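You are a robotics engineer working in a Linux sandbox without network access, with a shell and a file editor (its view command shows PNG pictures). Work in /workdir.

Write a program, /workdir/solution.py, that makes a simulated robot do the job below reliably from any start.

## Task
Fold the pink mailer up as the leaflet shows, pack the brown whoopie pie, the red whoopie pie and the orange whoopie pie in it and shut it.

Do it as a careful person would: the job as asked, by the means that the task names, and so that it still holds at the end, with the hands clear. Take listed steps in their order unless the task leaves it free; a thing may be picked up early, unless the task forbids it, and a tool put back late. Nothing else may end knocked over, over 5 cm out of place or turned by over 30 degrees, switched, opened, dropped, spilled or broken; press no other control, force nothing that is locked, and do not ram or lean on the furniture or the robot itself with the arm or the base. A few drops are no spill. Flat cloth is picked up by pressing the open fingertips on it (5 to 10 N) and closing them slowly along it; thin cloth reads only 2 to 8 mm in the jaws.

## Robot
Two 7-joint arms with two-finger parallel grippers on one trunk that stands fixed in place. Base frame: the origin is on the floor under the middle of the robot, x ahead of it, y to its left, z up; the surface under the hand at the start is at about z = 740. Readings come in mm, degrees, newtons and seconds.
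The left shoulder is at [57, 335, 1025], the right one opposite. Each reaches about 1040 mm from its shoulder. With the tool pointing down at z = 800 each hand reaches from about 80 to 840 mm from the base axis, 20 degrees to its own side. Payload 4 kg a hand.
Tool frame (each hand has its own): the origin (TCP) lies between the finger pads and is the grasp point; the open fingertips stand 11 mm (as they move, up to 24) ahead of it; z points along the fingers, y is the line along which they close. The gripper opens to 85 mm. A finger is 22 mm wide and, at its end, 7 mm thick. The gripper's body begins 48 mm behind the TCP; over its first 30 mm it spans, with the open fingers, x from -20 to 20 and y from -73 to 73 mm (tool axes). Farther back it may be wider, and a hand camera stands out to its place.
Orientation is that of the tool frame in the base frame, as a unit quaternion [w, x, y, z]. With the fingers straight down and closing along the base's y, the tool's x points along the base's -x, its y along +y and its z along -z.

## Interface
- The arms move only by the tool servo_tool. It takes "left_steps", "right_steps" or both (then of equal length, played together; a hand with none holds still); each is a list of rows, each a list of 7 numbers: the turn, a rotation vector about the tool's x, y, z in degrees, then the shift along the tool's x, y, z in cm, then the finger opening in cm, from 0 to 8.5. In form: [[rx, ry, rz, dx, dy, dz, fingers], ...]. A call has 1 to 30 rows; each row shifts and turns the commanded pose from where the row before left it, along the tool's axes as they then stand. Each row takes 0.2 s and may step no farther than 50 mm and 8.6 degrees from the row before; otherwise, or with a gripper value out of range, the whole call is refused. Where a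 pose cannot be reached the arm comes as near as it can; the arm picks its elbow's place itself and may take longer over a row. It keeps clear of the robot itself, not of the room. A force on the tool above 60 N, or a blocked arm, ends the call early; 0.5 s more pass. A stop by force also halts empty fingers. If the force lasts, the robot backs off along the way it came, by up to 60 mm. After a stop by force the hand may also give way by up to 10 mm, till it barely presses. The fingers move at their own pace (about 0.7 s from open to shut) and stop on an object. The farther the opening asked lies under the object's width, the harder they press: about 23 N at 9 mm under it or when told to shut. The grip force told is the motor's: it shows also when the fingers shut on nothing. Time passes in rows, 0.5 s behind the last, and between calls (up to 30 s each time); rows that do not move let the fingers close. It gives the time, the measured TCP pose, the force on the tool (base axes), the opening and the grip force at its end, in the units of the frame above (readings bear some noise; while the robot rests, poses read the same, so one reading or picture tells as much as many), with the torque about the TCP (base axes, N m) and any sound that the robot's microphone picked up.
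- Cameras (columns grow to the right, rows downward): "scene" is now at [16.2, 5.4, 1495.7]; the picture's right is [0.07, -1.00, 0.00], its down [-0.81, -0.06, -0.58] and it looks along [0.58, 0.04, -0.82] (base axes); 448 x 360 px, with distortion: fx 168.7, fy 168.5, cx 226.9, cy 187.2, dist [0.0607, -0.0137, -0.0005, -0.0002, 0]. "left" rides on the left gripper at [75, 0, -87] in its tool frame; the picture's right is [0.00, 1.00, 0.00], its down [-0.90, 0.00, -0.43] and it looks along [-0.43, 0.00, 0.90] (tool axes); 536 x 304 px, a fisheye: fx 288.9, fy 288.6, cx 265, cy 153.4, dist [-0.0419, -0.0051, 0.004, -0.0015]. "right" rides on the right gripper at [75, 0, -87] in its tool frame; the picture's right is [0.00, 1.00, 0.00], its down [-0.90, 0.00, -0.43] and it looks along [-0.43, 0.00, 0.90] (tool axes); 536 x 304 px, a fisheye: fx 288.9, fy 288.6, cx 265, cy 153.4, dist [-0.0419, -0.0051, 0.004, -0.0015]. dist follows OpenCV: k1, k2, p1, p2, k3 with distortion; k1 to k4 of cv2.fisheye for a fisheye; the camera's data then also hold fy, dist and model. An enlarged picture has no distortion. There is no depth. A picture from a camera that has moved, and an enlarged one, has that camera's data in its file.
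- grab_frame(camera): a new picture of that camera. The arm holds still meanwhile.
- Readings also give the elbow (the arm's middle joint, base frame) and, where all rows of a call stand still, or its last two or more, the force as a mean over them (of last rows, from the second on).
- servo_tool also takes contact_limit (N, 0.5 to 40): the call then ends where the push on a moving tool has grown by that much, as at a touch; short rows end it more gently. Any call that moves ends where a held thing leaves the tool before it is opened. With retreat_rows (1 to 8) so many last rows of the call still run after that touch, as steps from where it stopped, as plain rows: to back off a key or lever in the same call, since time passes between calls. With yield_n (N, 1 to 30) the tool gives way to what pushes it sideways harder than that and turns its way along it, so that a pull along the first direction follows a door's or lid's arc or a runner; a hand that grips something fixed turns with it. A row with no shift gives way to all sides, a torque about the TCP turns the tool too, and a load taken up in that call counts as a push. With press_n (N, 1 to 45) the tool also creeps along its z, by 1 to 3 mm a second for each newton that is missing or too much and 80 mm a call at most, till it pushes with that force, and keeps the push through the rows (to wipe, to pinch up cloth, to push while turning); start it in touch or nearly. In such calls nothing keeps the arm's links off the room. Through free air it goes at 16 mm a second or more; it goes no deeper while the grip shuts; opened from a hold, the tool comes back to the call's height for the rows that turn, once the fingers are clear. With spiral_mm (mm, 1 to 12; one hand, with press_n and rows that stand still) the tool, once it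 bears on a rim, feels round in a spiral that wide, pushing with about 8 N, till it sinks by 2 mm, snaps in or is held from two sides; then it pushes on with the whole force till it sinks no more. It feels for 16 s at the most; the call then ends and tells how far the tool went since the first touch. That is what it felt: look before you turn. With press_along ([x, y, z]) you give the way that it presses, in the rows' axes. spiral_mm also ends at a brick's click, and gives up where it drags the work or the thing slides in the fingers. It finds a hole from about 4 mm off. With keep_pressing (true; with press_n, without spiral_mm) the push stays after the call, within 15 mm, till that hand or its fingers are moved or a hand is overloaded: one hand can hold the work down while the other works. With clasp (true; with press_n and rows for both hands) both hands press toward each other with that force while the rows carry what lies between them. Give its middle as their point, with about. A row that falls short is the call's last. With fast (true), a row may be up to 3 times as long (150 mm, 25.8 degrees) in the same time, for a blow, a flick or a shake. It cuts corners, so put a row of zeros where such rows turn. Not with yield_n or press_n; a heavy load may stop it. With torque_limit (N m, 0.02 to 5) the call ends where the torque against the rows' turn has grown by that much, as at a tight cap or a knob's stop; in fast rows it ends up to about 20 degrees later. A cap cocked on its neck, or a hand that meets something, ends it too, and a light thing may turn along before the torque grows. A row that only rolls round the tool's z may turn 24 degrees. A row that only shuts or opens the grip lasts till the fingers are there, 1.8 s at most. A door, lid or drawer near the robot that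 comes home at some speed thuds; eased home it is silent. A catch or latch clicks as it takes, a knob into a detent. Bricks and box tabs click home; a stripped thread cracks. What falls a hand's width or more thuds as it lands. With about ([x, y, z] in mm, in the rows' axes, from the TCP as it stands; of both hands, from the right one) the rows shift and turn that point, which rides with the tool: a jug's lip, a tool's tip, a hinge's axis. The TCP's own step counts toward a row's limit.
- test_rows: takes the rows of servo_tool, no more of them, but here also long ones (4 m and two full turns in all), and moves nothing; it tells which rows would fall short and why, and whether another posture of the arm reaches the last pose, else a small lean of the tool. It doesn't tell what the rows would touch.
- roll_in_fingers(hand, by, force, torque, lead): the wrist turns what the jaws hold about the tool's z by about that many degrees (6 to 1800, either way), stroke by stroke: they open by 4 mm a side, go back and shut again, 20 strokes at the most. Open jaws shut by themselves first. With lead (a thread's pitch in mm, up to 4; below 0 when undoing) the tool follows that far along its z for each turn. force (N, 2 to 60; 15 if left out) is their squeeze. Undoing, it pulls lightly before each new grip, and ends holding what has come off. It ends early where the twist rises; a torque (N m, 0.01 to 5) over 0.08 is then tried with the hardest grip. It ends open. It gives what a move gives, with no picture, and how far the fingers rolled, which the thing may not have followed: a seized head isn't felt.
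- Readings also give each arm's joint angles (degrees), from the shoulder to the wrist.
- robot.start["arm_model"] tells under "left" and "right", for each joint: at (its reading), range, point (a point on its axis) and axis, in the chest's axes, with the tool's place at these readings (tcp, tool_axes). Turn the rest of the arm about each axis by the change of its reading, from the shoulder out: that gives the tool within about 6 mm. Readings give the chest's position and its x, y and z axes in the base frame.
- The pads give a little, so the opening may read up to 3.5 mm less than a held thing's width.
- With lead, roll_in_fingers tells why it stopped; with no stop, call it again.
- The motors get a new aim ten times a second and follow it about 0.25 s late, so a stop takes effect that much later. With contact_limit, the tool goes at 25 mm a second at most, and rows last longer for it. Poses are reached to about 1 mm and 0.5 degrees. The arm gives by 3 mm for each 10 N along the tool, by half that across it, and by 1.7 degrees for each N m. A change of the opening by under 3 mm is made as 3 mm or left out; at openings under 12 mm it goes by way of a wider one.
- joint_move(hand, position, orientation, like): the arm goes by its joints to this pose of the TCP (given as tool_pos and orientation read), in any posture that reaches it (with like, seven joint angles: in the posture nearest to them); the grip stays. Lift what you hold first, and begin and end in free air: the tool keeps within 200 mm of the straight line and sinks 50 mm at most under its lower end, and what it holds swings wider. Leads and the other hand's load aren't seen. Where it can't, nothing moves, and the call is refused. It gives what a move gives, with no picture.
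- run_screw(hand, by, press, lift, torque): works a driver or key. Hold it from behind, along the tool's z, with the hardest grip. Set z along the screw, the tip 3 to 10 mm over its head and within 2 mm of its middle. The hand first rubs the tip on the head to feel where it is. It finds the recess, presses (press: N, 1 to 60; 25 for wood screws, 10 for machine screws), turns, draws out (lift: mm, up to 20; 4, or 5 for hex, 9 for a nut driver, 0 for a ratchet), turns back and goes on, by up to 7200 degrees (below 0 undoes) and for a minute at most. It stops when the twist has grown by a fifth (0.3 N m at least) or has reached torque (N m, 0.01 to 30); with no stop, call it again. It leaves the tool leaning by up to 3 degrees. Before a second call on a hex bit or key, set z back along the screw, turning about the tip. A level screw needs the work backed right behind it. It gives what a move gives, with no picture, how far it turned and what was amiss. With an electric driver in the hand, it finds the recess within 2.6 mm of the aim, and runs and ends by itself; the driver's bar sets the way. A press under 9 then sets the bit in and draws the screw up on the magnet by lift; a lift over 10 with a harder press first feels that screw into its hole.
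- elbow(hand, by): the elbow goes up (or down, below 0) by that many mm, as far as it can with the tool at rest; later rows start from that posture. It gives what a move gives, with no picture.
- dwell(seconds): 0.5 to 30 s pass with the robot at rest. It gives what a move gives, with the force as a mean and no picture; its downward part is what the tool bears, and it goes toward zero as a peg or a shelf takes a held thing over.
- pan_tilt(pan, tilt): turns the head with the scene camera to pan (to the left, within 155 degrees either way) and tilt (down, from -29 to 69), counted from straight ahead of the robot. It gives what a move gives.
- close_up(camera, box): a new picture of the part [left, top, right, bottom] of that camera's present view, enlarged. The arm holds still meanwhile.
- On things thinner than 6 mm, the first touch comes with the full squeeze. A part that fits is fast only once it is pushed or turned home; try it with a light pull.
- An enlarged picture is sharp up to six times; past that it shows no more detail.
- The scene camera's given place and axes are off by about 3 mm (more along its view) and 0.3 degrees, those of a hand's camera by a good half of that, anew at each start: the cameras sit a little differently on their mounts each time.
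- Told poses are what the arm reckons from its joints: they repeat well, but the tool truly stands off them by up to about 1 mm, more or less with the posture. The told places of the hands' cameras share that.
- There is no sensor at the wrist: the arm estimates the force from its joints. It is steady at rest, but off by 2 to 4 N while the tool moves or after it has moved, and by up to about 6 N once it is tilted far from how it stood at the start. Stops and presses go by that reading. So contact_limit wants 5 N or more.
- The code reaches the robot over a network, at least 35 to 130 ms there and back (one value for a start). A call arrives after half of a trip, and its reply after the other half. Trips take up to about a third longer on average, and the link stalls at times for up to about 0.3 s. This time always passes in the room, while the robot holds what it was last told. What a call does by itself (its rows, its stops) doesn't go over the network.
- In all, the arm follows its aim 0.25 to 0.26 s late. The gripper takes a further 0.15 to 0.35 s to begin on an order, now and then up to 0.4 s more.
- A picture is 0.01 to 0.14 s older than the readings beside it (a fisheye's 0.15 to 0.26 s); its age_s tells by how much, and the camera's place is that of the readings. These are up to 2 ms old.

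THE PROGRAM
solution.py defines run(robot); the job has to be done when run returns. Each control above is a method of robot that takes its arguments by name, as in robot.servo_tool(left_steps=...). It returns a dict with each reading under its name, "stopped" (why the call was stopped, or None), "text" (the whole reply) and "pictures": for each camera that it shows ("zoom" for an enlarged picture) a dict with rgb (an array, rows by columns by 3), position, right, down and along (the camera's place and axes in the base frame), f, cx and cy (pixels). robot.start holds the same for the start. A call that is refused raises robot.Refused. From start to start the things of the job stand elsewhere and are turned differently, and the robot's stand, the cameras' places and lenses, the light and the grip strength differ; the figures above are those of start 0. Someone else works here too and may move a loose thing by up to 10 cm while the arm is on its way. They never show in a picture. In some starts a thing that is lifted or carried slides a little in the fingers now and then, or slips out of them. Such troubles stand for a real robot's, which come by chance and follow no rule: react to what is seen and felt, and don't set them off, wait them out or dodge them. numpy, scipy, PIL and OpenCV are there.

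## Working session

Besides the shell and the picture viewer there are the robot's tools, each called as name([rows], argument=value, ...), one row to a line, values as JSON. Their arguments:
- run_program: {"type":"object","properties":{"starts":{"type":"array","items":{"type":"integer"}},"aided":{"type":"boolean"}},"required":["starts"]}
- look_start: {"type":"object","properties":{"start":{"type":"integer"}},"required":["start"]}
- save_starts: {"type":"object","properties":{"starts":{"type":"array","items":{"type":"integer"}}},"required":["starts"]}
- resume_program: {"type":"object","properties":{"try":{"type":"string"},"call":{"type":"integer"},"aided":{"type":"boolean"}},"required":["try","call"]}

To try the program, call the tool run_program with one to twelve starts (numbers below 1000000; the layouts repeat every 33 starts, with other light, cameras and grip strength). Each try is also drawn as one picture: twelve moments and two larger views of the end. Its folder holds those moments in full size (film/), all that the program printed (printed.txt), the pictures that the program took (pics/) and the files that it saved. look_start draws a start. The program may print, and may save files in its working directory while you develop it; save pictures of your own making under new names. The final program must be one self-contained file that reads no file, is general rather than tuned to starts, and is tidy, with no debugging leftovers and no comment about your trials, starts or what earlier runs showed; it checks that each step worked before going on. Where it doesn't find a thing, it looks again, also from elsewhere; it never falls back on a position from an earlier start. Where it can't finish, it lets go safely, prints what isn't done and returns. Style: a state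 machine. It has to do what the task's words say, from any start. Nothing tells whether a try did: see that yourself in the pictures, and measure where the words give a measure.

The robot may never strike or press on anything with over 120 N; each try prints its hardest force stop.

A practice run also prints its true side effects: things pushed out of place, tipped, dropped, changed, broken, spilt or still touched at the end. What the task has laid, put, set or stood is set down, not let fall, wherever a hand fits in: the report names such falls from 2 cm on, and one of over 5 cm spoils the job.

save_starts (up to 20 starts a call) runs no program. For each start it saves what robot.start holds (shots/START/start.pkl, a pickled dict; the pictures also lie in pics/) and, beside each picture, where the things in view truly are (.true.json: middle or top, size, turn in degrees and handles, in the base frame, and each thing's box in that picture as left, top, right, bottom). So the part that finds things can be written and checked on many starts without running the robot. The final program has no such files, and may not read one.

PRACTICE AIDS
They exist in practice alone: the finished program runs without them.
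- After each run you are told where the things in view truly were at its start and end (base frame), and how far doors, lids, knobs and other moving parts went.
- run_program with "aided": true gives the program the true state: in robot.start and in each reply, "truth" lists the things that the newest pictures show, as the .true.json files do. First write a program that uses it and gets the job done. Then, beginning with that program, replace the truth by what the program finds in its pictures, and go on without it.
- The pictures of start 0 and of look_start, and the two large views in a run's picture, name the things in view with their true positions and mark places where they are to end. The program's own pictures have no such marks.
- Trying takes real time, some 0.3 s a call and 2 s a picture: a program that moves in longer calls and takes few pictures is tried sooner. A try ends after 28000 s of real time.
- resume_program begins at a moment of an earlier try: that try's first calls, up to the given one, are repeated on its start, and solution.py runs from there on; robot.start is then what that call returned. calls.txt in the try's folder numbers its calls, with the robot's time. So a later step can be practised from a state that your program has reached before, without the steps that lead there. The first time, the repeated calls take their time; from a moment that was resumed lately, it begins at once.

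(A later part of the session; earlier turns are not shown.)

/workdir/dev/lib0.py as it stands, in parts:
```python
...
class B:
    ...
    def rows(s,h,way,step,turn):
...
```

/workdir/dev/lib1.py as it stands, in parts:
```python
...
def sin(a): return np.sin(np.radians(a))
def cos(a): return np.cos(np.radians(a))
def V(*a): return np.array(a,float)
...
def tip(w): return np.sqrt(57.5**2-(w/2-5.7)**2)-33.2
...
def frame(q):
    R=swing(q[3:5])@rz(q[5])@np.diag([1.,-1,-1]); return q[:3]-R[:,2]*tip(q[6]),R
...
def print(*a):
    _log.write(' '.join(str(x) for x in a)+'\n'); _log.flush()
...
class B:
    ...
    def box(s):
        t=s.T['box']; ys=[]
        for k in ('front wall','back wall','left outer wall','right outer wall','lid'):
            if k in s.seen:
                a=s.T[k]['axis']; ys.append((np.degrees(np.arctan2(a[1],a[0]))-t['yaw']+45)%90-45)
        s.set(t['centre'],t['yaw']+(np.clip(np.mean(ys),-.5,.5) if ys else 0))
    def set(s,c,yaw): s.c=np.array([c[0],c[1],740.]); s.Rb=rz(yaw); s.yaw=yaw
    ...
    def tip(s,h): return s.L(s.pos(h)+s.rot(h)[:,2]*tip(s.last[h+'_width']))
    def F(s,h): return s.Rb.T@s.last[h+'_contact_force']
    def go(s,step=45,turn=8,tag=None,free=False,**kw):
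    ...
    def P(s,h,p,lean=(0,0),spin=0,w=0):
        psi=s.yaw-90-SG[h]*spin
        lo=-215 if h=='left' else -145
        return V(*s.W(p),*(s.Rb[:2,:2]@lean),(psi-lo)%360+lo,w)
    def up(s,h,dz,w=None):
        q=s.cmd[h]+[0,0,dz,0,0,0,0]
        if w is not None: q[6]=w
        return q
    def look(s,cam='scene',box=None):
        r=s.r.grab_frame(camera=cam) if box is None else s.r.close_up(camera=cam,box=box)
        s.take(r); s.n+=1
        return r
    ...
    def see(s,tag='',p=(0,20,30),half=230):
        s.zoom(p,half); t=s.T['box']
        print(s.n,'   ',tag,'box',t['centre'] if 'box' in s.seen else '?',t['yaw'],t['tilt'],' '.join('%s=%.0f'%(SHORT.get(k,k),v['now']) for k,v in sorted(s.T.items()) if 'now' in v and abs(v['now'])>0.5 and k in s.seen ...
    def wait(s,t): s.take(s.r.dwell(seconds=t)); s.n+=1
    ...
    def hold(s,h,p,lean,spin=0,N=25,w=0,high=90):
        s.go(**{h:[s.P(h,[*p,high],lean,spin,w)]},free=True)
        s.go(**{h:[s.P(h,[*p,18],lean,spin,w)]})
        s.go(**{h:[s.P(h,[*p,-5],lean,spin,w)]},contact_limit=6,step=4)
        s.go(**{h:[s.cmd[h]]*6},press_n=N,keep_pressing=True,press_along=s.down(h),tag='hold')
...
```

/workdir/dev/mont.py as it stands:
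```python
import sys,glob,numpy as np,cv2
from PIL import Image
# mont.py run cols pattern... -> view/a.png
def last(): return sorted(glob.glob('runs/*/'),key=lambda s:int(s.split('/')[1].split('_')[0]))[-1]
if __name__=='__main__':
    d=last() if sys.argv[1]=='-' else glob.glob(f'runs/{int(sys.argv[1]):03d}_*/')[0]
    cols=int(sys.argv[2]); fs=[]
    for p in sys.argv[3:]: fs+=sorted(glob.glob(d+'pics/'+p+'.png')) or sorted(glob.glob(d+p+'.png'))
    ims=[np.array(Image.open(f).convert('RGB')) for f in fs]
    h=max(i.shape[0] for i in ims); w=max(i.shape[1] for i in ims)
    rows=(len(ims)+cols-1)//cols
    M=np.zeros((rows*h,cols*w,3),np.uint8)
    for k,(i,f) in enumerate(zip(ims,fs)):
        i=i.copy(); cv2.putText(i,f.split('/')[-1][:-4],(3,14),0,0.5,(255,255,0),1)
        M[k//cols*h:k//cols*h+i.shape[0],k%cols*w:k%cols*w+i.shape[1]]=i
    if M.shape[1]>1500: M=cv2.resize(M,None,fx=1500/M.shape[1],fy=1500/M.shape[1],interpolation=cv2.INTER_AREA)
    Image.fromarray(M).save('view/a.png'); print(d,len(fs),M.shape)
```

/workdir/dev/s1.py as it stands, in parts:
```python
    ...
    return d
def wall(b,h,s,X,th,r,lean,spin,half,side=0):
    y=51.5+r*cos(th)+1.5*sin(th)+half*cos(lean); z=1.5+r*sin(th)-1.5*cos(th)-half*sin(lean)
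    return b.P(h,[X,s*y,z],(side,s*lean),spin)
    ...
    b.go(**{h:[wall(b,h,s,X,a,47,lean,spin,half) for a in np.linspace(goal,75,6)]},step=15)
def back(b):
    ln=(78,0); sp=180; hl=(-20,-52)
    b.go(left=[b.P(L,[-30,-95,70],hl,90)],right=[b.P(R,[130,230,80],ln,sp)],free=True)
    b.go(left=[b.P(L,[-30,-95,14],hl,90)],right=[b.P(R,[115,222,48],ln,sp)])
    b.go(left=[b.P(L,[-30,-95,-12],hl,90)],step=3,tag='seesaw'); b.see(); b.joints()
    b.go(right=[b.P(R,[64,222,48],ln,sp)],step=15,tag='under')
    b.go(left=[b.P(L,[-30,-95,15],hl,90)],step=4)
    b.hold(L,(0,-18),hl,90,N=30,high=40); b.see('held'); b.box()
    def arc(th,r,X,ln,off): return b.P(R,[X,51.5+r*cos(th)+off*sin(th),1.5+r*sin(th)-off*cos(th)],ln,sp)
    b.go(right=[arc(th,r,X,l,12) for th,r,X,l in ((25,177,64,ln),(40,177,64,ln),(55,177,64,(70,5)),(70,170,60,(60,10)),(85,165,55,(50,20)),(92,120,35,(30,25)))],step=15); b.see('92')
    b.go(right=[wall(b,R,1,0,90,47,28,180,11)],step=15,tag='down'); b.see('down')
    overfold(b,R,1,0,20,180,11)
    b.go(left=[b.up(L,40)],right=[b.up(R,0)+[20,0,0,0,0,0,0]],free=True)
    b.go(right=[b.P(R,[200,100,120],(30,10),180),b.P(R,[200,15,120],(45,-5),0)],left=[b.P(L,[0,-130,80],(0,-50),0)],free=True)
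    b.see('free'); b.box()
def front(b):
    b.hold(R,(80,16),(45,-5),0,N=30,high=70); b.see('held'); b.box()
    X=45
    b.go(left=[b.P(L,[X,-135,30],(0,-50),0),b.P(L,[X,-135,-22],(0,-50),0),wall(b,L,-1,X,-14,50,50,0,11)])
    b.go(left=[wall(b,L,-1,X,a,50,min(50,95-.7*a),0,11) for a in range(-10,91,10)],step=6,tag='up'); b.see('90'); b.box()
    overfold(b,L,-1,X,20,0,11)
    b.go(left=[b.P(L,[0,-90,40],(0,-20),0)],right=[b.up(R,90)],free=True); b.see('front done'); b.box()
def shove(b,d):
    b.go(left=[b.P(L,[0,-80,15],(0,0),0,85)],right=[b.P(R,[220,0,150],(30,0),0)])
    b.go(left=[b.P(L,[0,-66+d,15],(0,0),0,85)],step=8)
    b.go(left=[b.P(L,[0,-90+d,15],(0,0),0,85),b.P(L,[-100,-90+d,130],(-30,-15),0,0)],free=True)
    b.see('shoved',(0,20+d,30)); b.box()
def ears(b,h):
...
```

View /workdir/view/a.png

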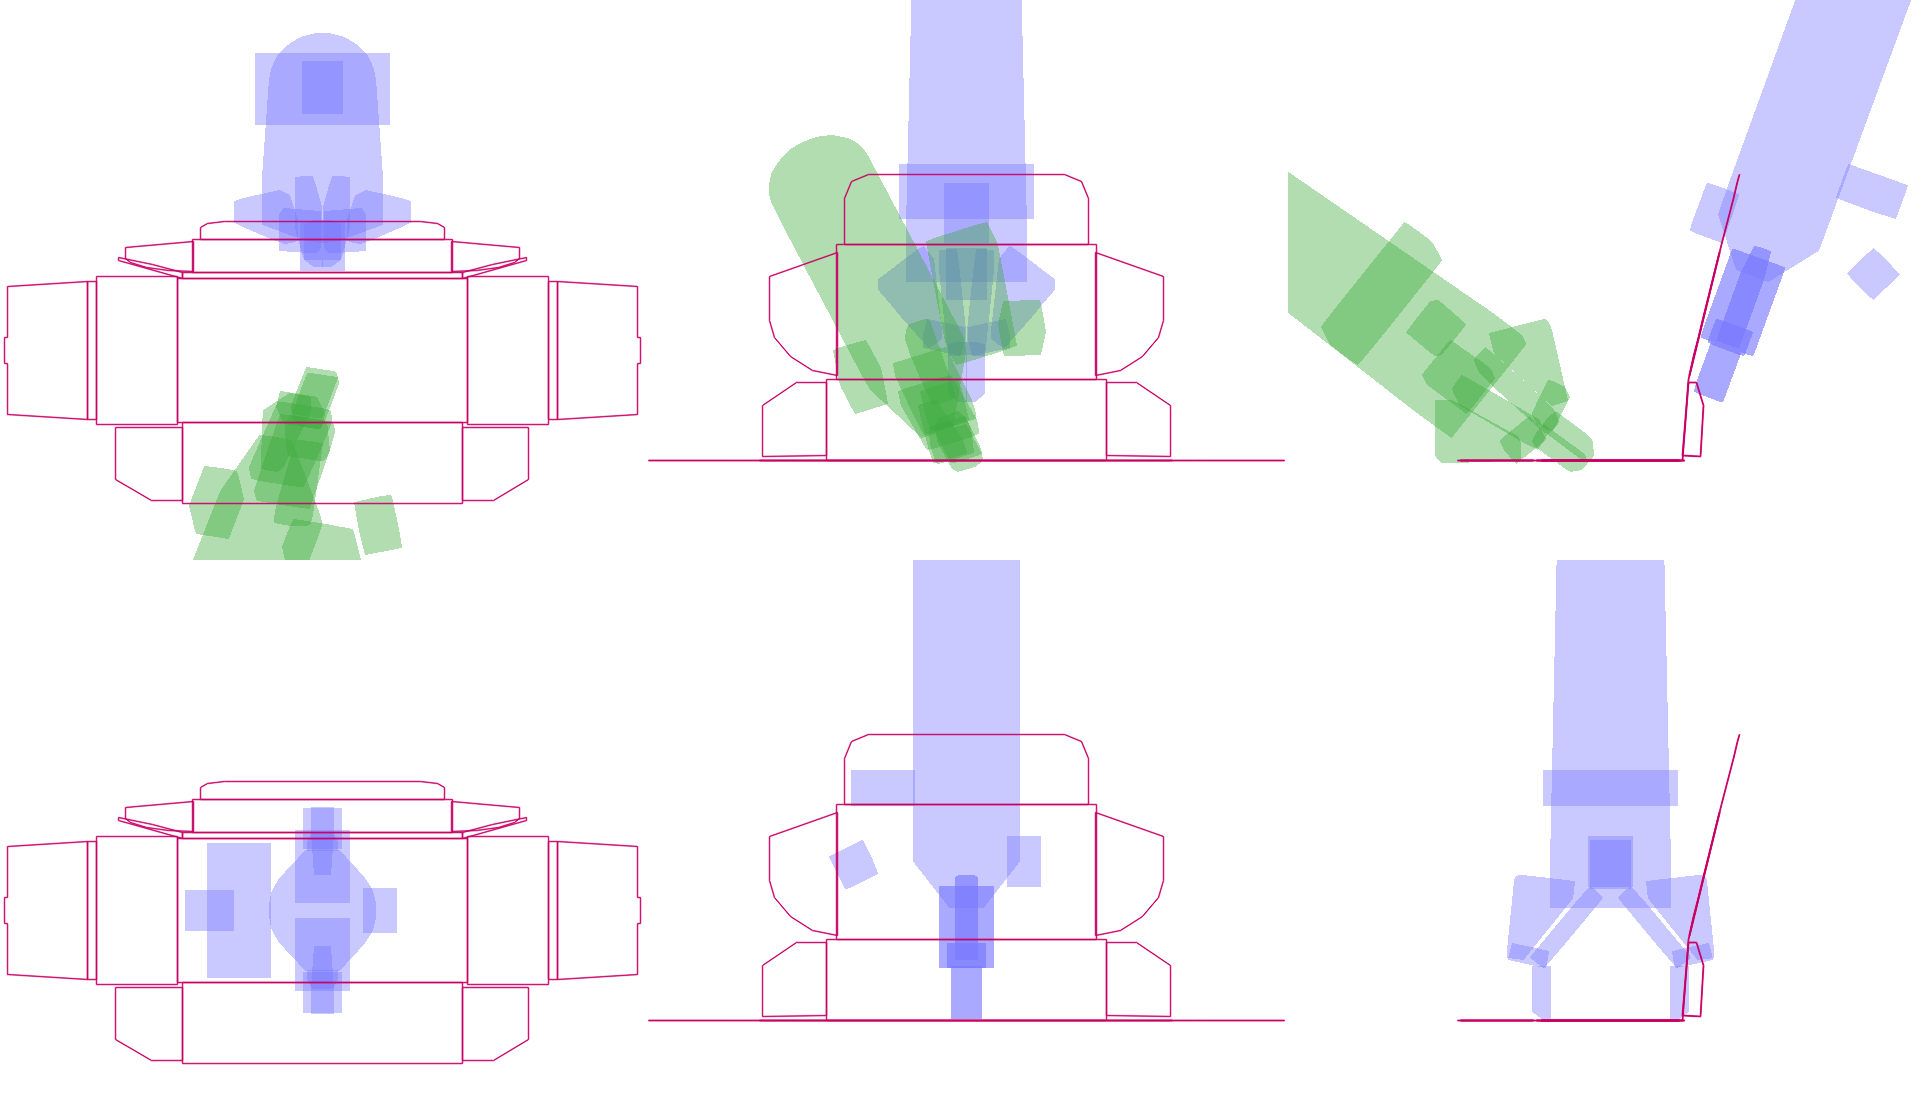

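```bash
cd /workdir && cat dev/e5.py | head -40; cat dev/kin.py; cat dev/log.sh; cat runs/025_start17/log.txt | cut -c1-200 | tail -32; tail -30 runs/025_start17/calls.txt | cut -c1-100
```

```text
def main(robot):
    b=B(robot); b.box(); t0=time.time()
    D0=rz(90)@DOWN
    Hh=ry(25)@D0
    def see(tag):
        b.look(box=[195,160,315,255]); b.angles(tag)
        return b.T['front wall']['now']
    R=rx(40)@D0
    b.go(right=[b.P([60,25,100],Hh,0)],left=[b.P([-50,-140,100],R,0)],tag=None)
    b.go(right=[b.P([60,25,15],Hh,0)],left=[b.P([-50,-135,-15],R,0)],tag=None)
    b.go(right=[b.P([60,25,-5],Hh,0)],contact_limit=6,step=4,tag=None)
    b.go(right=[b.cmd['right']]*8,press_n=25,keep_pressing=True,press_along=list(b.rot('right').T@[0,0,-1.]),tag='press')
    def at(th,r,off=1.5):
        t=np.radians(th)
        return b.P(np.array([-50,-51.5-r*np.cos(t)-off*np.sin(t),1.5+r*np.sin(t)-off*np.cos(t)])-10*np.array([0,np.cos(np.radians(40)),np.sin(np.radians(40))]),R,0)
    b.go(left=[at(-10,51)],step=5,tag=None)
    b.go(left=[at(a,50) for a in range(-5,60,5)],step=20,tag=None)
    for hold in (0,0,0,3,10,30,60):
        b.go(left=[at(a,50) for a in range(60,141,10)],step=20,tag='up'); see('held')
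        while hold>0: b.take(robot.dwell(seconds=min(30,hold))); hold-=30; print('dwell',b.Rb.T@b.last['left_contact_force']); see('held')
        b.go(left=[at(a,50) for a in range(130,49,-10)],step=20,tag=None); see('free')
    b.take(robot.dwell(seconds=30)); see('30s')
    for th in (80,85,90,95,100,105,110):
        b.go(left=[at(a,50) for a in (th-5,th,th,th,th)],step=20,tag=str(th)); see('')
    print('real',time.time()-t0)
import numpy as np,pickle
from scipy.spatial.transform import Rotation as Rot
def rodr(a,t):
    K=np.array([[0,-a[2],a[1]],[a[2],0,-a[0]],[-a[1],a[0],0]]); return np.eye(3)+np.sin(t)*K+(1-np.cos(t))*K@K
class Arm:
    def __init__(s,st,h):
        m=st['arm_model'][h]; s.at=np.array(m['at']); s.lim=np.array(m['range']); c=np.array(st['chest position']); A=np.array(st['chest axes']).T
        s.pt=c+np.array(m['point'])@A.T; s.ax=np.array(m['axis'])@A.T; s.ax/=np.linalg.norm(s.ax,axis=1)[:,None]
        s.tcp=c+A@m['tcp']; s.R0=A@np.array(m['tool_axes']).T
    def fk(s,q):
        R=np.eye(3); t=np.zeros(3); P=[];X=[]
        for i in range(7):
            P.append(R@s.pt[i]+t); X.append(R@s.ax[i])
            Q=rodr(s.ax[i],np.radians(q[i]-s.at[i])); t=R@(s.pt[i]-Q@s.pt[i])+t; R=R@Q
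        return R@s.tcp+t,R@s.R0,np.array(P),np.array(X)
    def jac(s,q):
        p,R,P,X=s.fk(q); return p,R,np.vstack([np.cross(X,p-P).T,X.T*300])
    def ik(s,p,R,q,it=60,mid=0.0):
        q=np.array(q,float); c=s.lim.mean(1); h=(s.lim[:,1]-s.lim[:,0])/2
        for _ in range(it):
            p0,R0,J=s.jac(q); e=np.r_[p-p0,300*Rot.from_matrix(R@R0.T).as_rotvec()]
            Ji=J.T@np.linalg.inv(J@J.T+100*np.eye(6)); dq=np.degrees(Ji@e)
            u=(q-c)/h; dq+=(np.eye(7)-Ji@J)@(-mid*u**5)
            dq*=min(1,15/np.abs(dq).max()); q=np.clip(q+dq,s.lim[:,0]+1,s.lim[:,1]-1)
            if np.linalg.norm(e)<0.2 and np.abs(dq).max()<0.05: break
        return q,np.linalg.norm(e)
if __name__=='__main__':
    np.set_printoptions(precision=1,suppress=True,linewidth=200)
    st=pickle.load(open('shots/0/start.pkl','rb'))
    for h in ('left','right'):
        a=Arm(st,h); p,R,P,X=a.fk(np.zeros(7)); print(h,p);print(R);print(np.c_[P,X])
        s2=pickle.load(open('shots/5/start.pkl','rb')); print(a.fk(s2[h+'_joint angles'])[0],s2[h+'_tool_pos'])
    for s in range(0,33,3):
        s2=pickle.load(open(f'shots/{s}/start.pkl','rb')); print(s2['left_joint angles'],s2['right_joint angles'],s2['chest position'],s2['pictures']['scene']['position'],s2['pictures']['scene']['f'])
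#!/bin/bash
cd /workdir; d=$(ls -d runs/*/ | sort -V | tail -${1:-1} | head -1); echo $d; cut -c1-${2:-220} $d/log.txt; tail -5 $d/printed.txt
6 in l t10 tip [-154.4   63.8    0.3] err [ 0.6 -1.   0.3] F [-0.4  0.1  0.8] w 0.0 21.7 q7 -48.7 
6 in r t10 tip [155.9 -64.9   0.4] err [0.8 0.1 0.4] F [1.  0.6 0.4] w 0.0 22.2 q7 -13.3 
7 moved l t11 tip [-154.3   63.2    0.4] err [ 0.6 -1.8  0.4] F [0.2 1.1 0.4] w 0.0 20.9 q7 -55.8 
7 moved r t11 tip [156.1 -65.3   0.4] err [ 1.  -0.4  0.4] F [ 0.3 -0.2 -0.6] w 0.0 21.6 q7 -11.0 
10     want (390, -180) -90.0 box [395.0, -182.0, 742.0] -88.0 0 F=-2 Rfe=-2
13 seesaw l t21 tip [-30.2 -94.8 -11.5] err [-0.2  0.1  0.4] F [ 1.3 -0.7  4.4] w 0.0 21.5 q7 -103.1 
14      box [389.0, -181.0, 759.0] -88.0 22 F=-2 Rfe=-1
   q [88.5, 61.5, -6.5, 113.3, 103.1, 60.1, -103.1] [-40.8, 89.0, -40.5, 51.6, -24.9, 86.1, 36.0]
15 under r t23 tip [ 64.3 222.4  48.4] err [0.3 0.4 0.3] F [-3.1 -1.7  2.9] w 0.0 21.7 q7 37.1 
20 hold l t30 tip [  0.2 -16.7   9.9] err [ 0.1  0.9 -5.9] F [-5.3 -3.6 30.3] w 0.0 21.6 q7 -96.4 
21     held box [393.0, -181.0, 741.0] -87.0 0 B=15 F=-2 Lid=10 Rfe=-1 Tuck=1
23     92 box [393.0, -182.0, 741.0] -87.0 0 B=88 F=-2 Lid=7 Rfe=-1 Tuck=1
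24 down r t37 tip [-0.2 64.7 42.2] err [-0.2  1.9 -1.1] F [0.7 2.  0.6] w 0.0 17.2 q7 -20.1 
25     down box [393.0, -182.0, 741.0] -87.0 0 B=88 F=-1 Rfe=-1 Tuck=1
  overfold 136.9 [1.3 7.5 9.5]
  overfold 140.0 [ 1.2  7.9 15.4]
  overfold 142.9 [ 2.2  6.7 18.2]
  overfold 145.9 [ 2.5  6.1 22.8]
30     over box [393.0, -182.0, 741.0] -87.0 0 B=145 F=-1 Lbe=-23 Lid=-21 Rbe=-23 Rfe=-1 Tuck=1
36     free box [387.0, -186.0, 741.0] -91.0 0 B=86 F=-1 Lid=-10 Rbe=-15 Rfe=-1
40 hold r t69 tip [80.6 16.3  6.3] err [ 0.2  0.  -0.5] F [ 2.3 -3.5 29.9] w 0.0 21.8 q7 150.1 
41     held box [387.0, -186.0, 741.0] -91.0 0 B=86 F=-1 Lid=-10 Rbe=-15 Rfe=-1 Tuck=1
   TEXT ["left hand out of reach, approached as far as the arm can: row 4 (row 4: the arm would meet the robot's body; short by 24.0 mm and 0.0 degrees)"]
[88.0, 65.3, -15.6, 79.8, 71.5, 71.2, 36.9] [-73.3, 88.3, -75.7, 121.8, 60.1, 42.6, 150.1]
ABORT
13 21.2 s servo_tool
14 21.4 s close_up
15 22.8 s servo_tool
16 24.9 s servo_tool
17 26.0 s servo_tool
18 27.1 s servo_tool
19 28.4 s servo_tool
20 30.3 s servo_tool
21 30.5 s close_up
22 35.3 s servo_tool
23 35.5 s close_up
24 37.3 s servo_tool
25 37.5 s close_up
26 39.4 s servo_tool
27 40.4 s servo_tool
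28 41.4 s servo_tool
29 42.5 s servo_tool
30 42.6 s close_up
31 51.2 s dwell
32 53.1 s servo_tool
33 54.0 s servo_tool
34 60.7 s servo_tool
35 63.3 s servo_tool
36 63.5 s close_up
37 64.7 s servo_tool
38 65.8 s servo_tool
39 67.5 s servo_tool
40 69.3 s servo_tool
41 69.5 s close_up
42 71.0 s servo_tool
```

```bash
cd /workdir && cat >> dev/lib1.py <<'E'
    def support(s,h,n,lean,spin,w=0):
        R=s.Rb.T@frame(s.P(h,[0,0,0],lean,spin,w))[1]; m=R.T@n
        return max(11*abs(m[0])+(w/2+6.5)*abs(m[1]),7.5*abs(m[0])+(w/2+13)*abs(m[1])-5*m[2])
    def touch(s,h,p,n,lean,spin,w=0):
        return s.P(h,V(*p)-V(*n)*s.support(h,V(*n),lean,spin,w),lean,spin,w)
E
python3 - <<'E'
s=open('dev/s1.py').read()
a=s.index('def wall('); e=s.index('def back(')
s=s[:a]+'''def wall(b,h,s,X,th,r,lean,spin):
    n=V(0,-s*sin(th),cos(th))
    return b.touch(h,V(X,s*(51.5+r*cos(th)),1.5+r*sin(th))-1.5*n,n,lean,spin)
def wall_angle(b,h,s,lean,spin,th):
    t=b.tip(h); y=s*t[1]-51.5; z=t[2]-1.5
    return np.degrees(np.arctan2(z,y)+np.arcsin((1.5+b.support(h,V(0,-s*sin(th),cos(th)),lean,spin))/np.hypot(y,z)))
def overfold(b,h,s,X,lean,spin,out,goal=146):
    th=goal
    b.go(**{h:[wall(b,h,s,X,a,47,lean,spin) for a in np.linspace(100,goal,6)]},step=10)
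    for _ in range(4):
        a=wall_angle(b,h,s,lean,spin,goal); print('  overfold %.1f'%a,b.F(h))
        if a>goal-1 or np.linalg.norm(b.F(h))>26: break
        th+=min(6,(goal-a)*1.4); b.go(**{h:[wall(b,h,s,X,th,47,lean,spin)]},step=3)
    b.see('over'); b.wait(8)
    b.go(**{h:[wall(b,h,s,X,a,47,l,spin) for a,l in zip(np.linspace(goal,65,6),np.linspace(lean,out,6))]},step=15)
'''+s[e:]
s=s.replace("wall(b,R,1,0,90,47,28,180,11)","wall(b,R,1,0,90,47,(0,28),180)").replace("overfold(b,R,1,0,20,180,11)","overfold(b,R,1,0,(0,20),180,(15,35))")
a=s.index('def front('); e=s.index('def shove(')
s=s[:a]+'''def front(b,held=False):
    if not held: b.hold(R,(80,16),(45,-5),0,N=30,high=70)
    b.see('held'); b.box()
    X=45; l0=V(-40,-35); l1=V(-20,-15)
    b.go(left=[b.P(L,[X,-135,30],l0,0),b.P(L,[X,-135,-22],l0,0),wall(b,L,-1,X,-14,48,l0,0)],tag='below')
    b.go(left=[wall(b,L,-1,X,a,48,l0+(l1-l0)*np.clip((a-45)/45,0,1),0) for a in range(-10,91,10)],step=6,tag='up'); b.see('90'); b.box()
    overfold(b,L,-1,X,l1,0,l1)
    b.go(left=[b.P(L,[X,-100,45],l1,0)],right=[b.up(R,90)],free=True); b.see('front done'); b.box()
'''+s[e:]
s=s[:s.index('def main(')]
open('dev/s1.py','w').write(s)
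E
cat > dev/m.py <<'E'
def main(b):
    b.look(); b.box()
    front(b,True); shove(b,105); ears(b,R)
E
cat > dev/mk.sh <<'E'
#!/bin/bash
cd /workdir; cat dev/lib1.py dev/s1.py dev/m.py > solution.py; python3 -m py_compile solution.py
E
chmod +x dev/mk.sh; dev/mk.sh
```

```text
(no output)
```

resume_program(try="025_start17", call=41, aided=true)

```text
start 17: the program ran to its end; ended at 73 s after 4 calls; force stops 0; side effects: pie box is still touched; picture: runs/027_start17/film.png
truly, at the start (base frame, mm): pink mailer middle [457.0, -144.0, 741.0], turned -88.0 degrees; brown whoopie pie middle [658.0, 90.0, 766.0], turned 121.0 degrees; pink mailer inside top [461.0, -144.0, 743.0], turned -88.0 degrees; red whoopie pie middle [599.0, 150.0, 766.0], turned 135.0 degrees; orange whoopie pie middle [540.0, 209.0, 766.0], turned 149.0 degrees; berry cream round middle [670.0, 328.0, 750.0], turned 90.0 degrees; pink mailer right outer wall middle [461.0, -277.0, 741.0], turned to -0.0 degrees (shut 90.0, open 0.0); pink mailer right back ear middle [539.0, -265.0, 741.0], turned to 0.0 degrees (shut 90.0, open 0.0); pink mailer right wall top middle [461.0, -309.0, 741.0], turned to -0.0 degrees (shut 90.0, open 0.0); serving board middle [599.0, 150.0, 745.0], turned 135.0 degrees; vanilla cream round middle [671.0, 412.0, 750.0], turned 90.0 degrees; pink mailer back wall middle [538.0, -142.0, 741.0], turned to -0.0 degrees (shut 90.0, open 0.0); pink mailer right inner wall middle [462.0, -341.0, 741.0], turned to -0.0 degrees (shut 90.0, open 0.0); pink mailer right front ear middle [381.0, -269.0, 741.0], turned to -0.0 degrees (shut 90.0, open 0.0); pink mailer right lid wing middle [620.0, -253.0, 741.0], turned to 0.0 degrees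 (shut 90.0, open 0.0); pink mailer front wall middle [377.0, -147.0, 741.0], turned to 0.0 degrees (shut 90.0, open 0.0)
truly, at the end (base frame, mm): pink mailer middle [387.0, -186.0, 741.0], turned -91.0 degrees; brown whoopie pie middle [658.0, 90.0, 766.0], turned 121.0 degrees; pink mailer inside top [391.0, -186.0, 743.0], turned -91.0 degrees; red whoopie pie middle [599.0, 150.0, 766.0], turned 135.0 degrees; orange whoopie pie middle [540.0, 209.0, 766.0], turned 149.0 degrees; pink mailer right outer wall middle [385.0, -318.0, 741.0], turned to 0.0 degrees (shut 90.0, open 0.0); pink mailer right back ear middle [445.0, -308.0, 769.0], turned to -15.4 degrees (shut 90.0, open 0.0); pink mailer right wall top middle [385.0, -351.0, 742.0], turned to 0.0 degrees (shut 90.0, open 0.0); pink mailer front wall middle [307.0, -185.0, 741.0], turned to -1.4 degrees (shut 90.0, open 0.0); pink mailer right front ear middle [306.0, -307.0, 740.0], turned to -1.2 degrees (shut 90.0, open 0.0); pink mailer right lid wing middle [453.0, -300.0, 848.0], turned to 0.0 degrees (shut 90.0, open 0.0); pink mailer right inner wall middle [385.0, -382.0, 742.0], turned to -0.0 degrees (shut 90.0, open 0.0); pink mailer back wall middle [440.0, -186.0, 771.0], turned to 86.0 degrees (shut 90.0, open 0.0); pink mailer lid middle [455.0, -187.0, 848.0], turned to -10.2 degrees (shut 90.0, open 0.0); pink mailer left front ear middle [309.0, -63.0, 741.0], turned to 0.0 degrees (shut 90.0, open 0.0); pink mailer tuck flap middle [473.0, -187.0, 921.0], turned to 1.2 degrees (shut 90.0, open 0.0)
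truly, parts that move: pink mailer right outer wall turns from 90 (shut) to 0 (open) degrees: -0 at the start, -0 to -0 on the way, 0 at the end; pink mailer right back ear turns from 90 (shut) to 0 (open) degrees: 0 at the start, -33.9 to 0 on the way, -15.4 at the end; pink mailer right wall top turns from 90 (shut) to 0 (open) degrees: -0 at the start, -0 to -0 on the way, 0 at the end; pink mailer back wall turns from 90 (shut) to 0 (open) degrees: -0 at the start, -0.4 to 148.4 on the way, 86 at the end; pink mailer right inner wall turns from 90 (shut) to 0 (open) degrees: -0 at the start, -0 to -0 on the way, -0 at the end; pink mailer right front ear turns from 90 (shut) to 0 (open) degrees: -0 at the start, -2 to -0 on the way, -1.2 at the end; pink mailer right lid wing turns from 90 (shut) to 0 (open) degrees: 0 at the start, 0 to 0 on the way, 0 at the end; pink mailer front wall turns from 90 (shut) to 0 (open) degrees: 0 at the start, -2.4 to 0 on the way, -1.4 at the end
```

```bash
cd /workdir && dev/log.sh
```

```text
runs/027_start17/
3     held box [387.0, -186.0, 741.0] -91.0 0 B=86 F=-1 Lid=-10 Rbe=-15 Rfe=-1 Tuck=1
   TEXT ["left hand out of reach, approached as far as the arm can: row 9 (row 9: the arm would meet the robot's body; short by 15.0 mm and 0.0 degrees)"]
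[71.8, 61.2, -20.5, 121.2, 138.9, 64.7, -32.7] [-73.3, 88.3, -75.7, 121.8, 60.1, 42.6, 150.1]
ABORT
```

```bash
cd /workdir && cat >> dev/lib1.py <<'E'
    def test(s,h,way):
        p,R=frame(s.cmd[h]); rows=[]; cur=s.cmd[h]
        for g in way:
            n=int(np.ceil((np.hypot(*(g-cur)[3:5])+abs(g[5]-cur[5]))/60+1e-6))
            for i in range(1,n+1):
                q=cur+(g-cur)*i/n; p2,R2=frame(q)
                rows.append([float(x) for x in (*Rot.from_matrix(R.T@R2).as_rotvec(degrees=True),*(R.T@(p2-p)/10),q[6]/10)]); p,R=p2,R2
            cur=g
        s.n+=1
        return s.r.test_rows(**{h+'_steps':rows})['text']
E
cat > dev/m.py <<'E'
def main(b):
    b.set((0,0),-90)
    b.go(right=[b.P(R,[400,500,250],(0,0),0)],left=[b.P(L,[-250,450,250],(0,0),0)])
    first=True
    for h,ys,leans in ((L,(0,-60,-120,-180,-240,-300),((0,-40),(-20,-35),(-35,-30),(-45,-25),(-55,-25),(-20,-20),(25,-30),(40,-25))),(R,(-120,-180,-240,-300,-360),((60,-25),(70,-25),(-60,-25),(-40,-30),(-20,-35)))):
        if h==R: b.go(left=[b.P(L,[-350,450,250],(0,0),0)])
        for l in leans:
            o=[]
            for y in ys:
                t=b.test(h,[b.P(h,[-y,300,80],l,0),b.P(h,[-y,260,-20],l,0)])
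                if first: print(t); first=False
                o.append('body' if 'body' in t else 'ok' if 'short' not in t else 'far')
            print(h,l,o)
E
dev/mk.sh
```

```text
(no output)
```

resume_program(try="025_start17", call=10, aided=true)

```text
start 17: the program ran to its end; ended at 30 s after 75 calls; force stops 0; side effects: none; picture: runs/028_start17/film.png
truly, at the start (base frame, mm): pink mailer middle [457.0, -144.0, 741.0], turned -88.0 degrees; brown whoopie pie middle [658.0, 90.0, 766.0], turned 121.0 degrees; pink mailer inside top [461.0, -144.0, 743.0], turned -88.0 degrees; red whoopie pie middle [599.0, 150.0, 766.0], turned 135.0 degrees; orange whoopie pie middle [540.0, 209.0, 766.0], turned 149.0 degrees; berry cream round middle [670.0, 328.0, 750.0], turned 90.0 degrees; pink mailer right outer wall middle [461.0, -277.0, 741.0], turned to -0.0 degrees (shut 90.0, open 0.0); pink mailer right back ear middle [539.0, -265.0, 741.0], turned to 0.0 degrees (shut 90.0, open 0.0); pink mailer right wall top middle [461.0, -309.0, 741.0], turned to -0.0 degrees (shut 90.0, open 0.0); serving board middle [599.0, 150.0, 745.0], turned 135.0 degrees; vanilla cream round middle [671.0, 412.0, 750.0], turned 90.0 degrees; pink mailer back wall middle [538.0, -142.0, 741.0], turned to -0.0 degrees (shut 90.0, open 0.0); pink mailer right inner wall middle [462.0, -341.0, 741.0], turned to -0.0 degrees (shut 90.0, open 0.0); pink mailer right front ear middle [381.0, -269.0, 741.0], turned to -0.0 degrees (shut 90.0, open 0.0); pink mailer right lid wing middle [620.0, -253.0, 741.0], turned to 0.0 degrees (shut 90.0, open 0.0); pink mailer front wall middle [377.0, -147.0, 741.0], turned to 0.0 degrees (shut 90.0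, open 0.0)
truly, at the end (base frame, mm): pink mailer middle [395.0, -182.0, 742.0], turned -88.0 degrees; brown whoopie pie middle [658.0, 90.0, 766.0], turned 121.0 degrees; pink mailer inside top [399.0, -181.0, 743.0], turned -88.0 degrees; red whoopie pie middle [599.0, 150.0, 766.0], turned 135.0 degrees; orange whoopie pie middle [540.0, 209.0, 766.0], turned 149.0 degrees; pink mailer right inner wall middle [402.0, -378.0, 742.0], turned to 0.0 degrees (shut 90.0, open 0.0); pink mailer right back ear middle [478.0, -301.0, 742.0], turned to 0.0 degrees (shut 90.0, open 0.0); pink mailer right wall top middle [401.0, -346.0, 742.0], turned to 0.0 degrees (shut 90.0, open 0.0); pink mailer right lid wing middle [558.0, -289.0, 742.0], turned to 0.0 degrees (shut 90.0, open 0.0); pink mailer right outer wall middle [399.0, -314.0, 742.0], turned to -0.0 degrees (shut 90.0, open 0.0); pink mailer right front ear middle [320.0, -307.0, 740.0], turned to -1.5 degrees (shut 90.0, open 0.0); berry cream round middle [670.0, 328.0, 750.0], turned 90.0 degrees; vanilla cream round middle [671.0, 412.0, 750.0], turned 90.0 degrees; pink mailer back wall middle [475.0, -179.0, 742.0], turned to -0.1 degrees (shut 90.0, open 0.0); pink mailer lid middle [554.0, -176.0, 742.0], turned to 0.1 degrees (shut 90.0, open 0.0); serving board middle [599.0, 150.0, 745.0], turned 135.0 degrees
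truly, parts that move: pink mailer right outer wall turns from 90 (shut) to 0 (open) degrees: -0 at the start, -0 to -0 on the way, -0 at the end; pink mailer right back ear turns from 90 (shut) to 0 (open) degrees: 0 at the start, 0 to 0 on the way, 0 at the end; pink mailer right wall top turns from 90 (shut) to 0 (open) degrees: -0 at the start, -0 to -0 on the way, 0 at the end; pink mailer back wall turns from 90 (shut) to 0 (open) degrees: -0 at the start, -0.1 to -0 on the way, -0.1 at the end; pink mailer right inner wall turns from 90 (shut) to 0 (open) degrees: -0 at the start, -0 to -0 on the way, 0 at the end; pink mailer right front ear turns from 90 (shut) to 0 (open) degrees: -0 at the start, -2 to -0 on the way, -1.5 at the end; pink mailer right lid wing turns from 90 (shut) to 0 (open) degrees: 0 at the start, 0 to 0 on the way, 0 at the end; pink mailer front wall turns from 90 (shut) to 0 (open) degrees: 0 at the start, -1.5 to 0 on the way, -1.5 at the end
```

```bash
cd /workdir && dev/log.sh 1 400
```

```text
runs/028_start17/
every row is in reach
left (0, -40) ['ok', 'ok', 'ok', 'ok', 'far', 'far']
left (-20, -35) ['far', 'ok', 'ok', 'ok', 'ok', 'ok']
left (-35, -30) ['far', 'far', 'ok', 'ok', 'ok', 'ok']
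left (-45, -25) ['far', 'far', 'ok', 'ok', 'ok', 'ok']
left (-55, -25) ['far', 'far', 'far', 'body', 'body', 'body']
left (-20, -20) ['ok', 'ok', 'ok', 'ok', 'ok', 'ok']
left (25, -30) ['ok', 'ok', 'far', 'far', 'far', 'far']
left (40, -25) ['ok', 'far', 'far', 'far', 'far', 'far']
right (60, -25) ['far', 'far', 'body', 'body', 'far']
right (70, -25) ['far', 'far', 'far', 'far', 'far']
right (-60, -25) ['body', 'body', 'body', 'body', 'body']
right (-40, -30) ['ok', 'ok', 'ok', 'ok', 'far']
right (-20, -35) ['ok', 'ok', 'far', 'far', 'far']
```

```bash
cd /workdir
sed -i 's/l0=V(-40,-35); l1=V(-20,-15)/l0=V(-18,-34); l1=V(-18,-18)/; s/b.P(L,\[X,-135,-22\],l0,0),wall(b,L,-1,X,-14,48,l0,0)/b.P(L,[X,-125,-22],l0,0),wall(b,L,-1,X,-20,48,l0,0)/' dev/s1.py
cat > dev/m.py <<'E'
def main(b):
    b.look(); b.box()
    front(b,True); shove(b,105); ears(b,R)
E
dev/mk.sh
```

```text
(no output)
```

resume_program(try="025_start17", call=41, aided=true)

```text
start 17: the program ran to its end; ended at 143 s after 39 calls; force stops 0; side effects: pie box is still touched; picture: runs/029_start17/film.png
truly, at the start (base frame, mm): pink mailer middle [457.0, -144.0, 741.0], turned -88.0 degrees; brown whoopie pie middle [658.0, 90.0, 766.0], turned 121.0 degrees; pink mailer inside top [461.0, -144.0, 743.0], turned -88.0 degrees; red whoopie pie middle [599.0, 150.0, 766.0], turned 135.0 degrees; orange whoopie pie middle [540.0, 209.0, 766.0], turned 149.0 degrees; berry cream round middle [670.0, 328.0, 750.0], turned 90.0 degrees; pink mailer right outer wall middle [461.0, -277.0, 741.0], turned to -0.0 degrees (shut 90.0, open 0.0); pink mailer right back ear middle [539.0, -265.0, 741.0], turned to 0.0 degrees (shut 90.0, open 0.0); pink mailer right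 wall top middle [461.0, -309.0, 741.0], turned to -0.0 degrees (shut 90.0, open 0.0); serving board middle [599.0, 150.0, 745.0], turned 135.0 degrees; vanilla cream round middle [671.0, 412.0, 750.0], turned 90.0 degrees; pink mailer back wall middle [538.0, -142.0, 741.0], turned to -0.0 degrees (shut 90.0, open 0.0); pink mailer right inner wall middle [462.0, -341.0, 741.0], turned to -0.0 degrees (shut 90.0, open 0.0); pink mailer right front ear middle [381.0, -269.0, 741.0], turned to -0.0 degrees (shut 90.0, open 0.0); pink mailer right lid wing middle [620.0, -253.0, 741.0], turned to 0.0 degrees (shut 90.0, open 0.0); pink mailer front wall middle [377.0, -147.0, 741.0], turned to 0.0 degrees (shut 90.0, open 0.0)
truly, at the end (base frame, mm): pink mailer middle [498.0, -191.0, 741.0], turned -92.0 degrees; brown whoopie pie middle [658.0, 90.0, 766.0], turned 121.0 degrees; pink mailer inside top [502.0, -191.0, 743.0], turned -92.0 degrees; red whoopie pie middle [599.0, 150.0, 766.0], turned 135.0 degrees; orange whoopie pie middle [540.0, 209.0, 766.0], turned 149.0 degrees; pink mailer front wall middle [442.0, -189.0, 770.0], turned to 82.0 degrees (shut 90.0, open 0.0); pink mailer back wall middle [553.0, -194.0, 770.0], turned to 81.3 degrees (shut 90.0, open 0.0); pink mailer right inner wall middle [489.0, -387.0, 742.0], turned to -0.0 degrees (shut 90.0, open 0.0); pink mailer right wall top middle [491.0, -356.0, 742.0], turned to 0.4 degrees (shut 90.0, open 0.0); pink mailer right lid wing middle [559.0, -305.0, 850.0], turned to 28.0 degrees (shut 90.0, open 0.0); pink mailer left front ear middle [444.0, -67.0, 768.0], turned to -9.1 degrees (shut 90.0, open 0.0); pink mailer right back ear middle [527.0, -295.0, 772.0], turned to 84.0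 degrees (shut 90.0, open 0.0); pink mailer right outer wall middle [492.0, -324.0, 741.0], turned to 0.0 degrees (shut 90.0, open 0.0); pink mailer left outer wall middle [503.0, -59.0, 742.0], turned to 0.4 degrees (shut 90.0, open 0.0); pink mailer right front ear middle [460.0, -293.0, 772.0], turned to 82.5 degrees (shut 90.0, open 0.0); pink mailer left back ear middle [564.0, -72.0, 768.0], turned to -15.3 degrees (shut 90.0, open 0.0)
truly, parts that move: pink mailer right outer wall turns from 90 (shut) to 0 (open) degrees: -0 at the start, -0 to 0.1 on the way, 0 at the end; pink mailer right back ear turns from 90 (shut) to 0 (open) degrees: 0 at the start, -15.4 to 143 on the way, 84 at the end; pink mailer right wall top turns from 90 (shut) to 0 (open) degrees: -0 at the start, -0 to 0.4 on the way, 0.4 at the end; pink mailer back wall turns from 90 (shut) to 0 (open) degrees: -0 at the start, -0 to 86.8 on the way, 81.3 at the end; pink mailer right inner wall turns from 90 (shut) to 0 (open) degrees: -0 at the start, -0 to -0 on the way, -0 at the end; pink mailer right front ear turns from 90 (shut) to 0 (open) degrees: -0 at the start, -21.8 to 141.4 on the way, 82.5 at the end; pink mailer right lid wing turns from 90 (shut) to 0 (open) degrees: 0 at the start, 0 to 28.4 on the way, 28 at the end; pink mailer front wall turns from 90 (shut) to 0 (open) degrees: 0 at the start, -1.4 to 144.2 on the way, 82 at the end
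```

```bash
cd /workdir && dev/log.sh; python3 dev/mont.py - 4 '*zoom'
```

```text
runs/029_start17/
3     held box [387.0, -186.0, 741.0] -91.0 0 B=86 F=-1 Lid=-10 Rbe=-15 Rfe=-1 Tuck=1
4 below l t72 tip [ 44.9 -99.  -28. ] err [-0.1 -6.4 -1.9] F [ 0.6 -8.4  2.4] w 0.0 17.9 q7 11.2 
5 up l t77 tip [ 44.4 -64.3  50.6] err [-0.7 -0.5  1.1] F [ 2.5 -5.6 -0.9] w 0.0 17.2 q7 55.4 
6     90 box [390.0, -185.0, 741.0] -92.0 0 B=85 F=86 Lid=-10 Rbe=-15 Rfe=-1 Tuck=1
  overfold 139.1 [-0.3 -8.8  4.9]
  overfold 145.2 [-2.8 -9.1  8.2]
9     over box [391.0, -185.0, 741.0] -92.0 0 B=85 F=143 Lfe=-17 Lid=-10 Rbe=-15 Rfe=-17 Tuck=1
13     front done box [391.0, -185.0, 741.0] -93.0 0 B=85 F=85 Lfe=-9 Lid=-10 Rbe=-15 Rfe=-9 Tuck=1
17     shoved box [498.0, -191.0, 741.0] -93.0 0 F=85 Lbe=-15 Lfe=-9 Lid=-10 Rfe=-9
22 hold l t108 tip [-18.8  -4.2   6.8] err [-0.3 -0.  -1.7] F [-4.4 -5.6 26.2] w 0.0 21.7 q7 40.2 
23     held box [498.0, -191.0, 741.0] -93.0 0 B=81 F=85 Lbe=-15 Lfe=-9 Lid=-10
26     90 box [498.0, -192.0, 741.0] -93.0 0 B=81 F=87 Lbe=-15 Lfe=-9 Rbe=-15 Rfe=89
27 ear r t115 tip [ 81.  -21.6  15.8] err [ 0.5  0.  -0.1] F [0.2 0.8 0.4] w 0.0 22.0 q7 149.3 
28     over box [498.0, -192.0, 741.0] -93.0 0 B=81 F=84 Lbe=-15 Lfe=-9 Lid=-10 Rbe=-15 Rfe=141
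31     rest box [498.0, -192.0, 741.0] -93.0 0 B=81 F=82 Lbe=-15 Lfe=-9 Lid=-10 Rbe=-15 Rfe=83
34     90 box [497.0, -191.0, 741.0] -92.0 0 B=83 F=82 Lbe=-15 Lfe=-9 Rbe=98 Rfe=82 Rw=27
35 ear r t133 tip [74.6 19.2 13.8] err [-6.2 -2.5 -2. ] F [ 1.2 -1.1  1.4] w 0.0 21.6 q7 151.4 
36     over box [497.0, -191.0, 741.0] -92.0 0 B=82 F=82 Lbe=-15 Lfe=-9 Rbe=143 Rfe=82 Rw=28
39     rest box [498.0, -191.0, 741.0] -92.0 0 B=81 F=82 Lbe=-15 Lfe=-9 Rbe=84 Rfe=82 Rw=28
runs/029_start17/ 13 (1199, 1500, 3)
```

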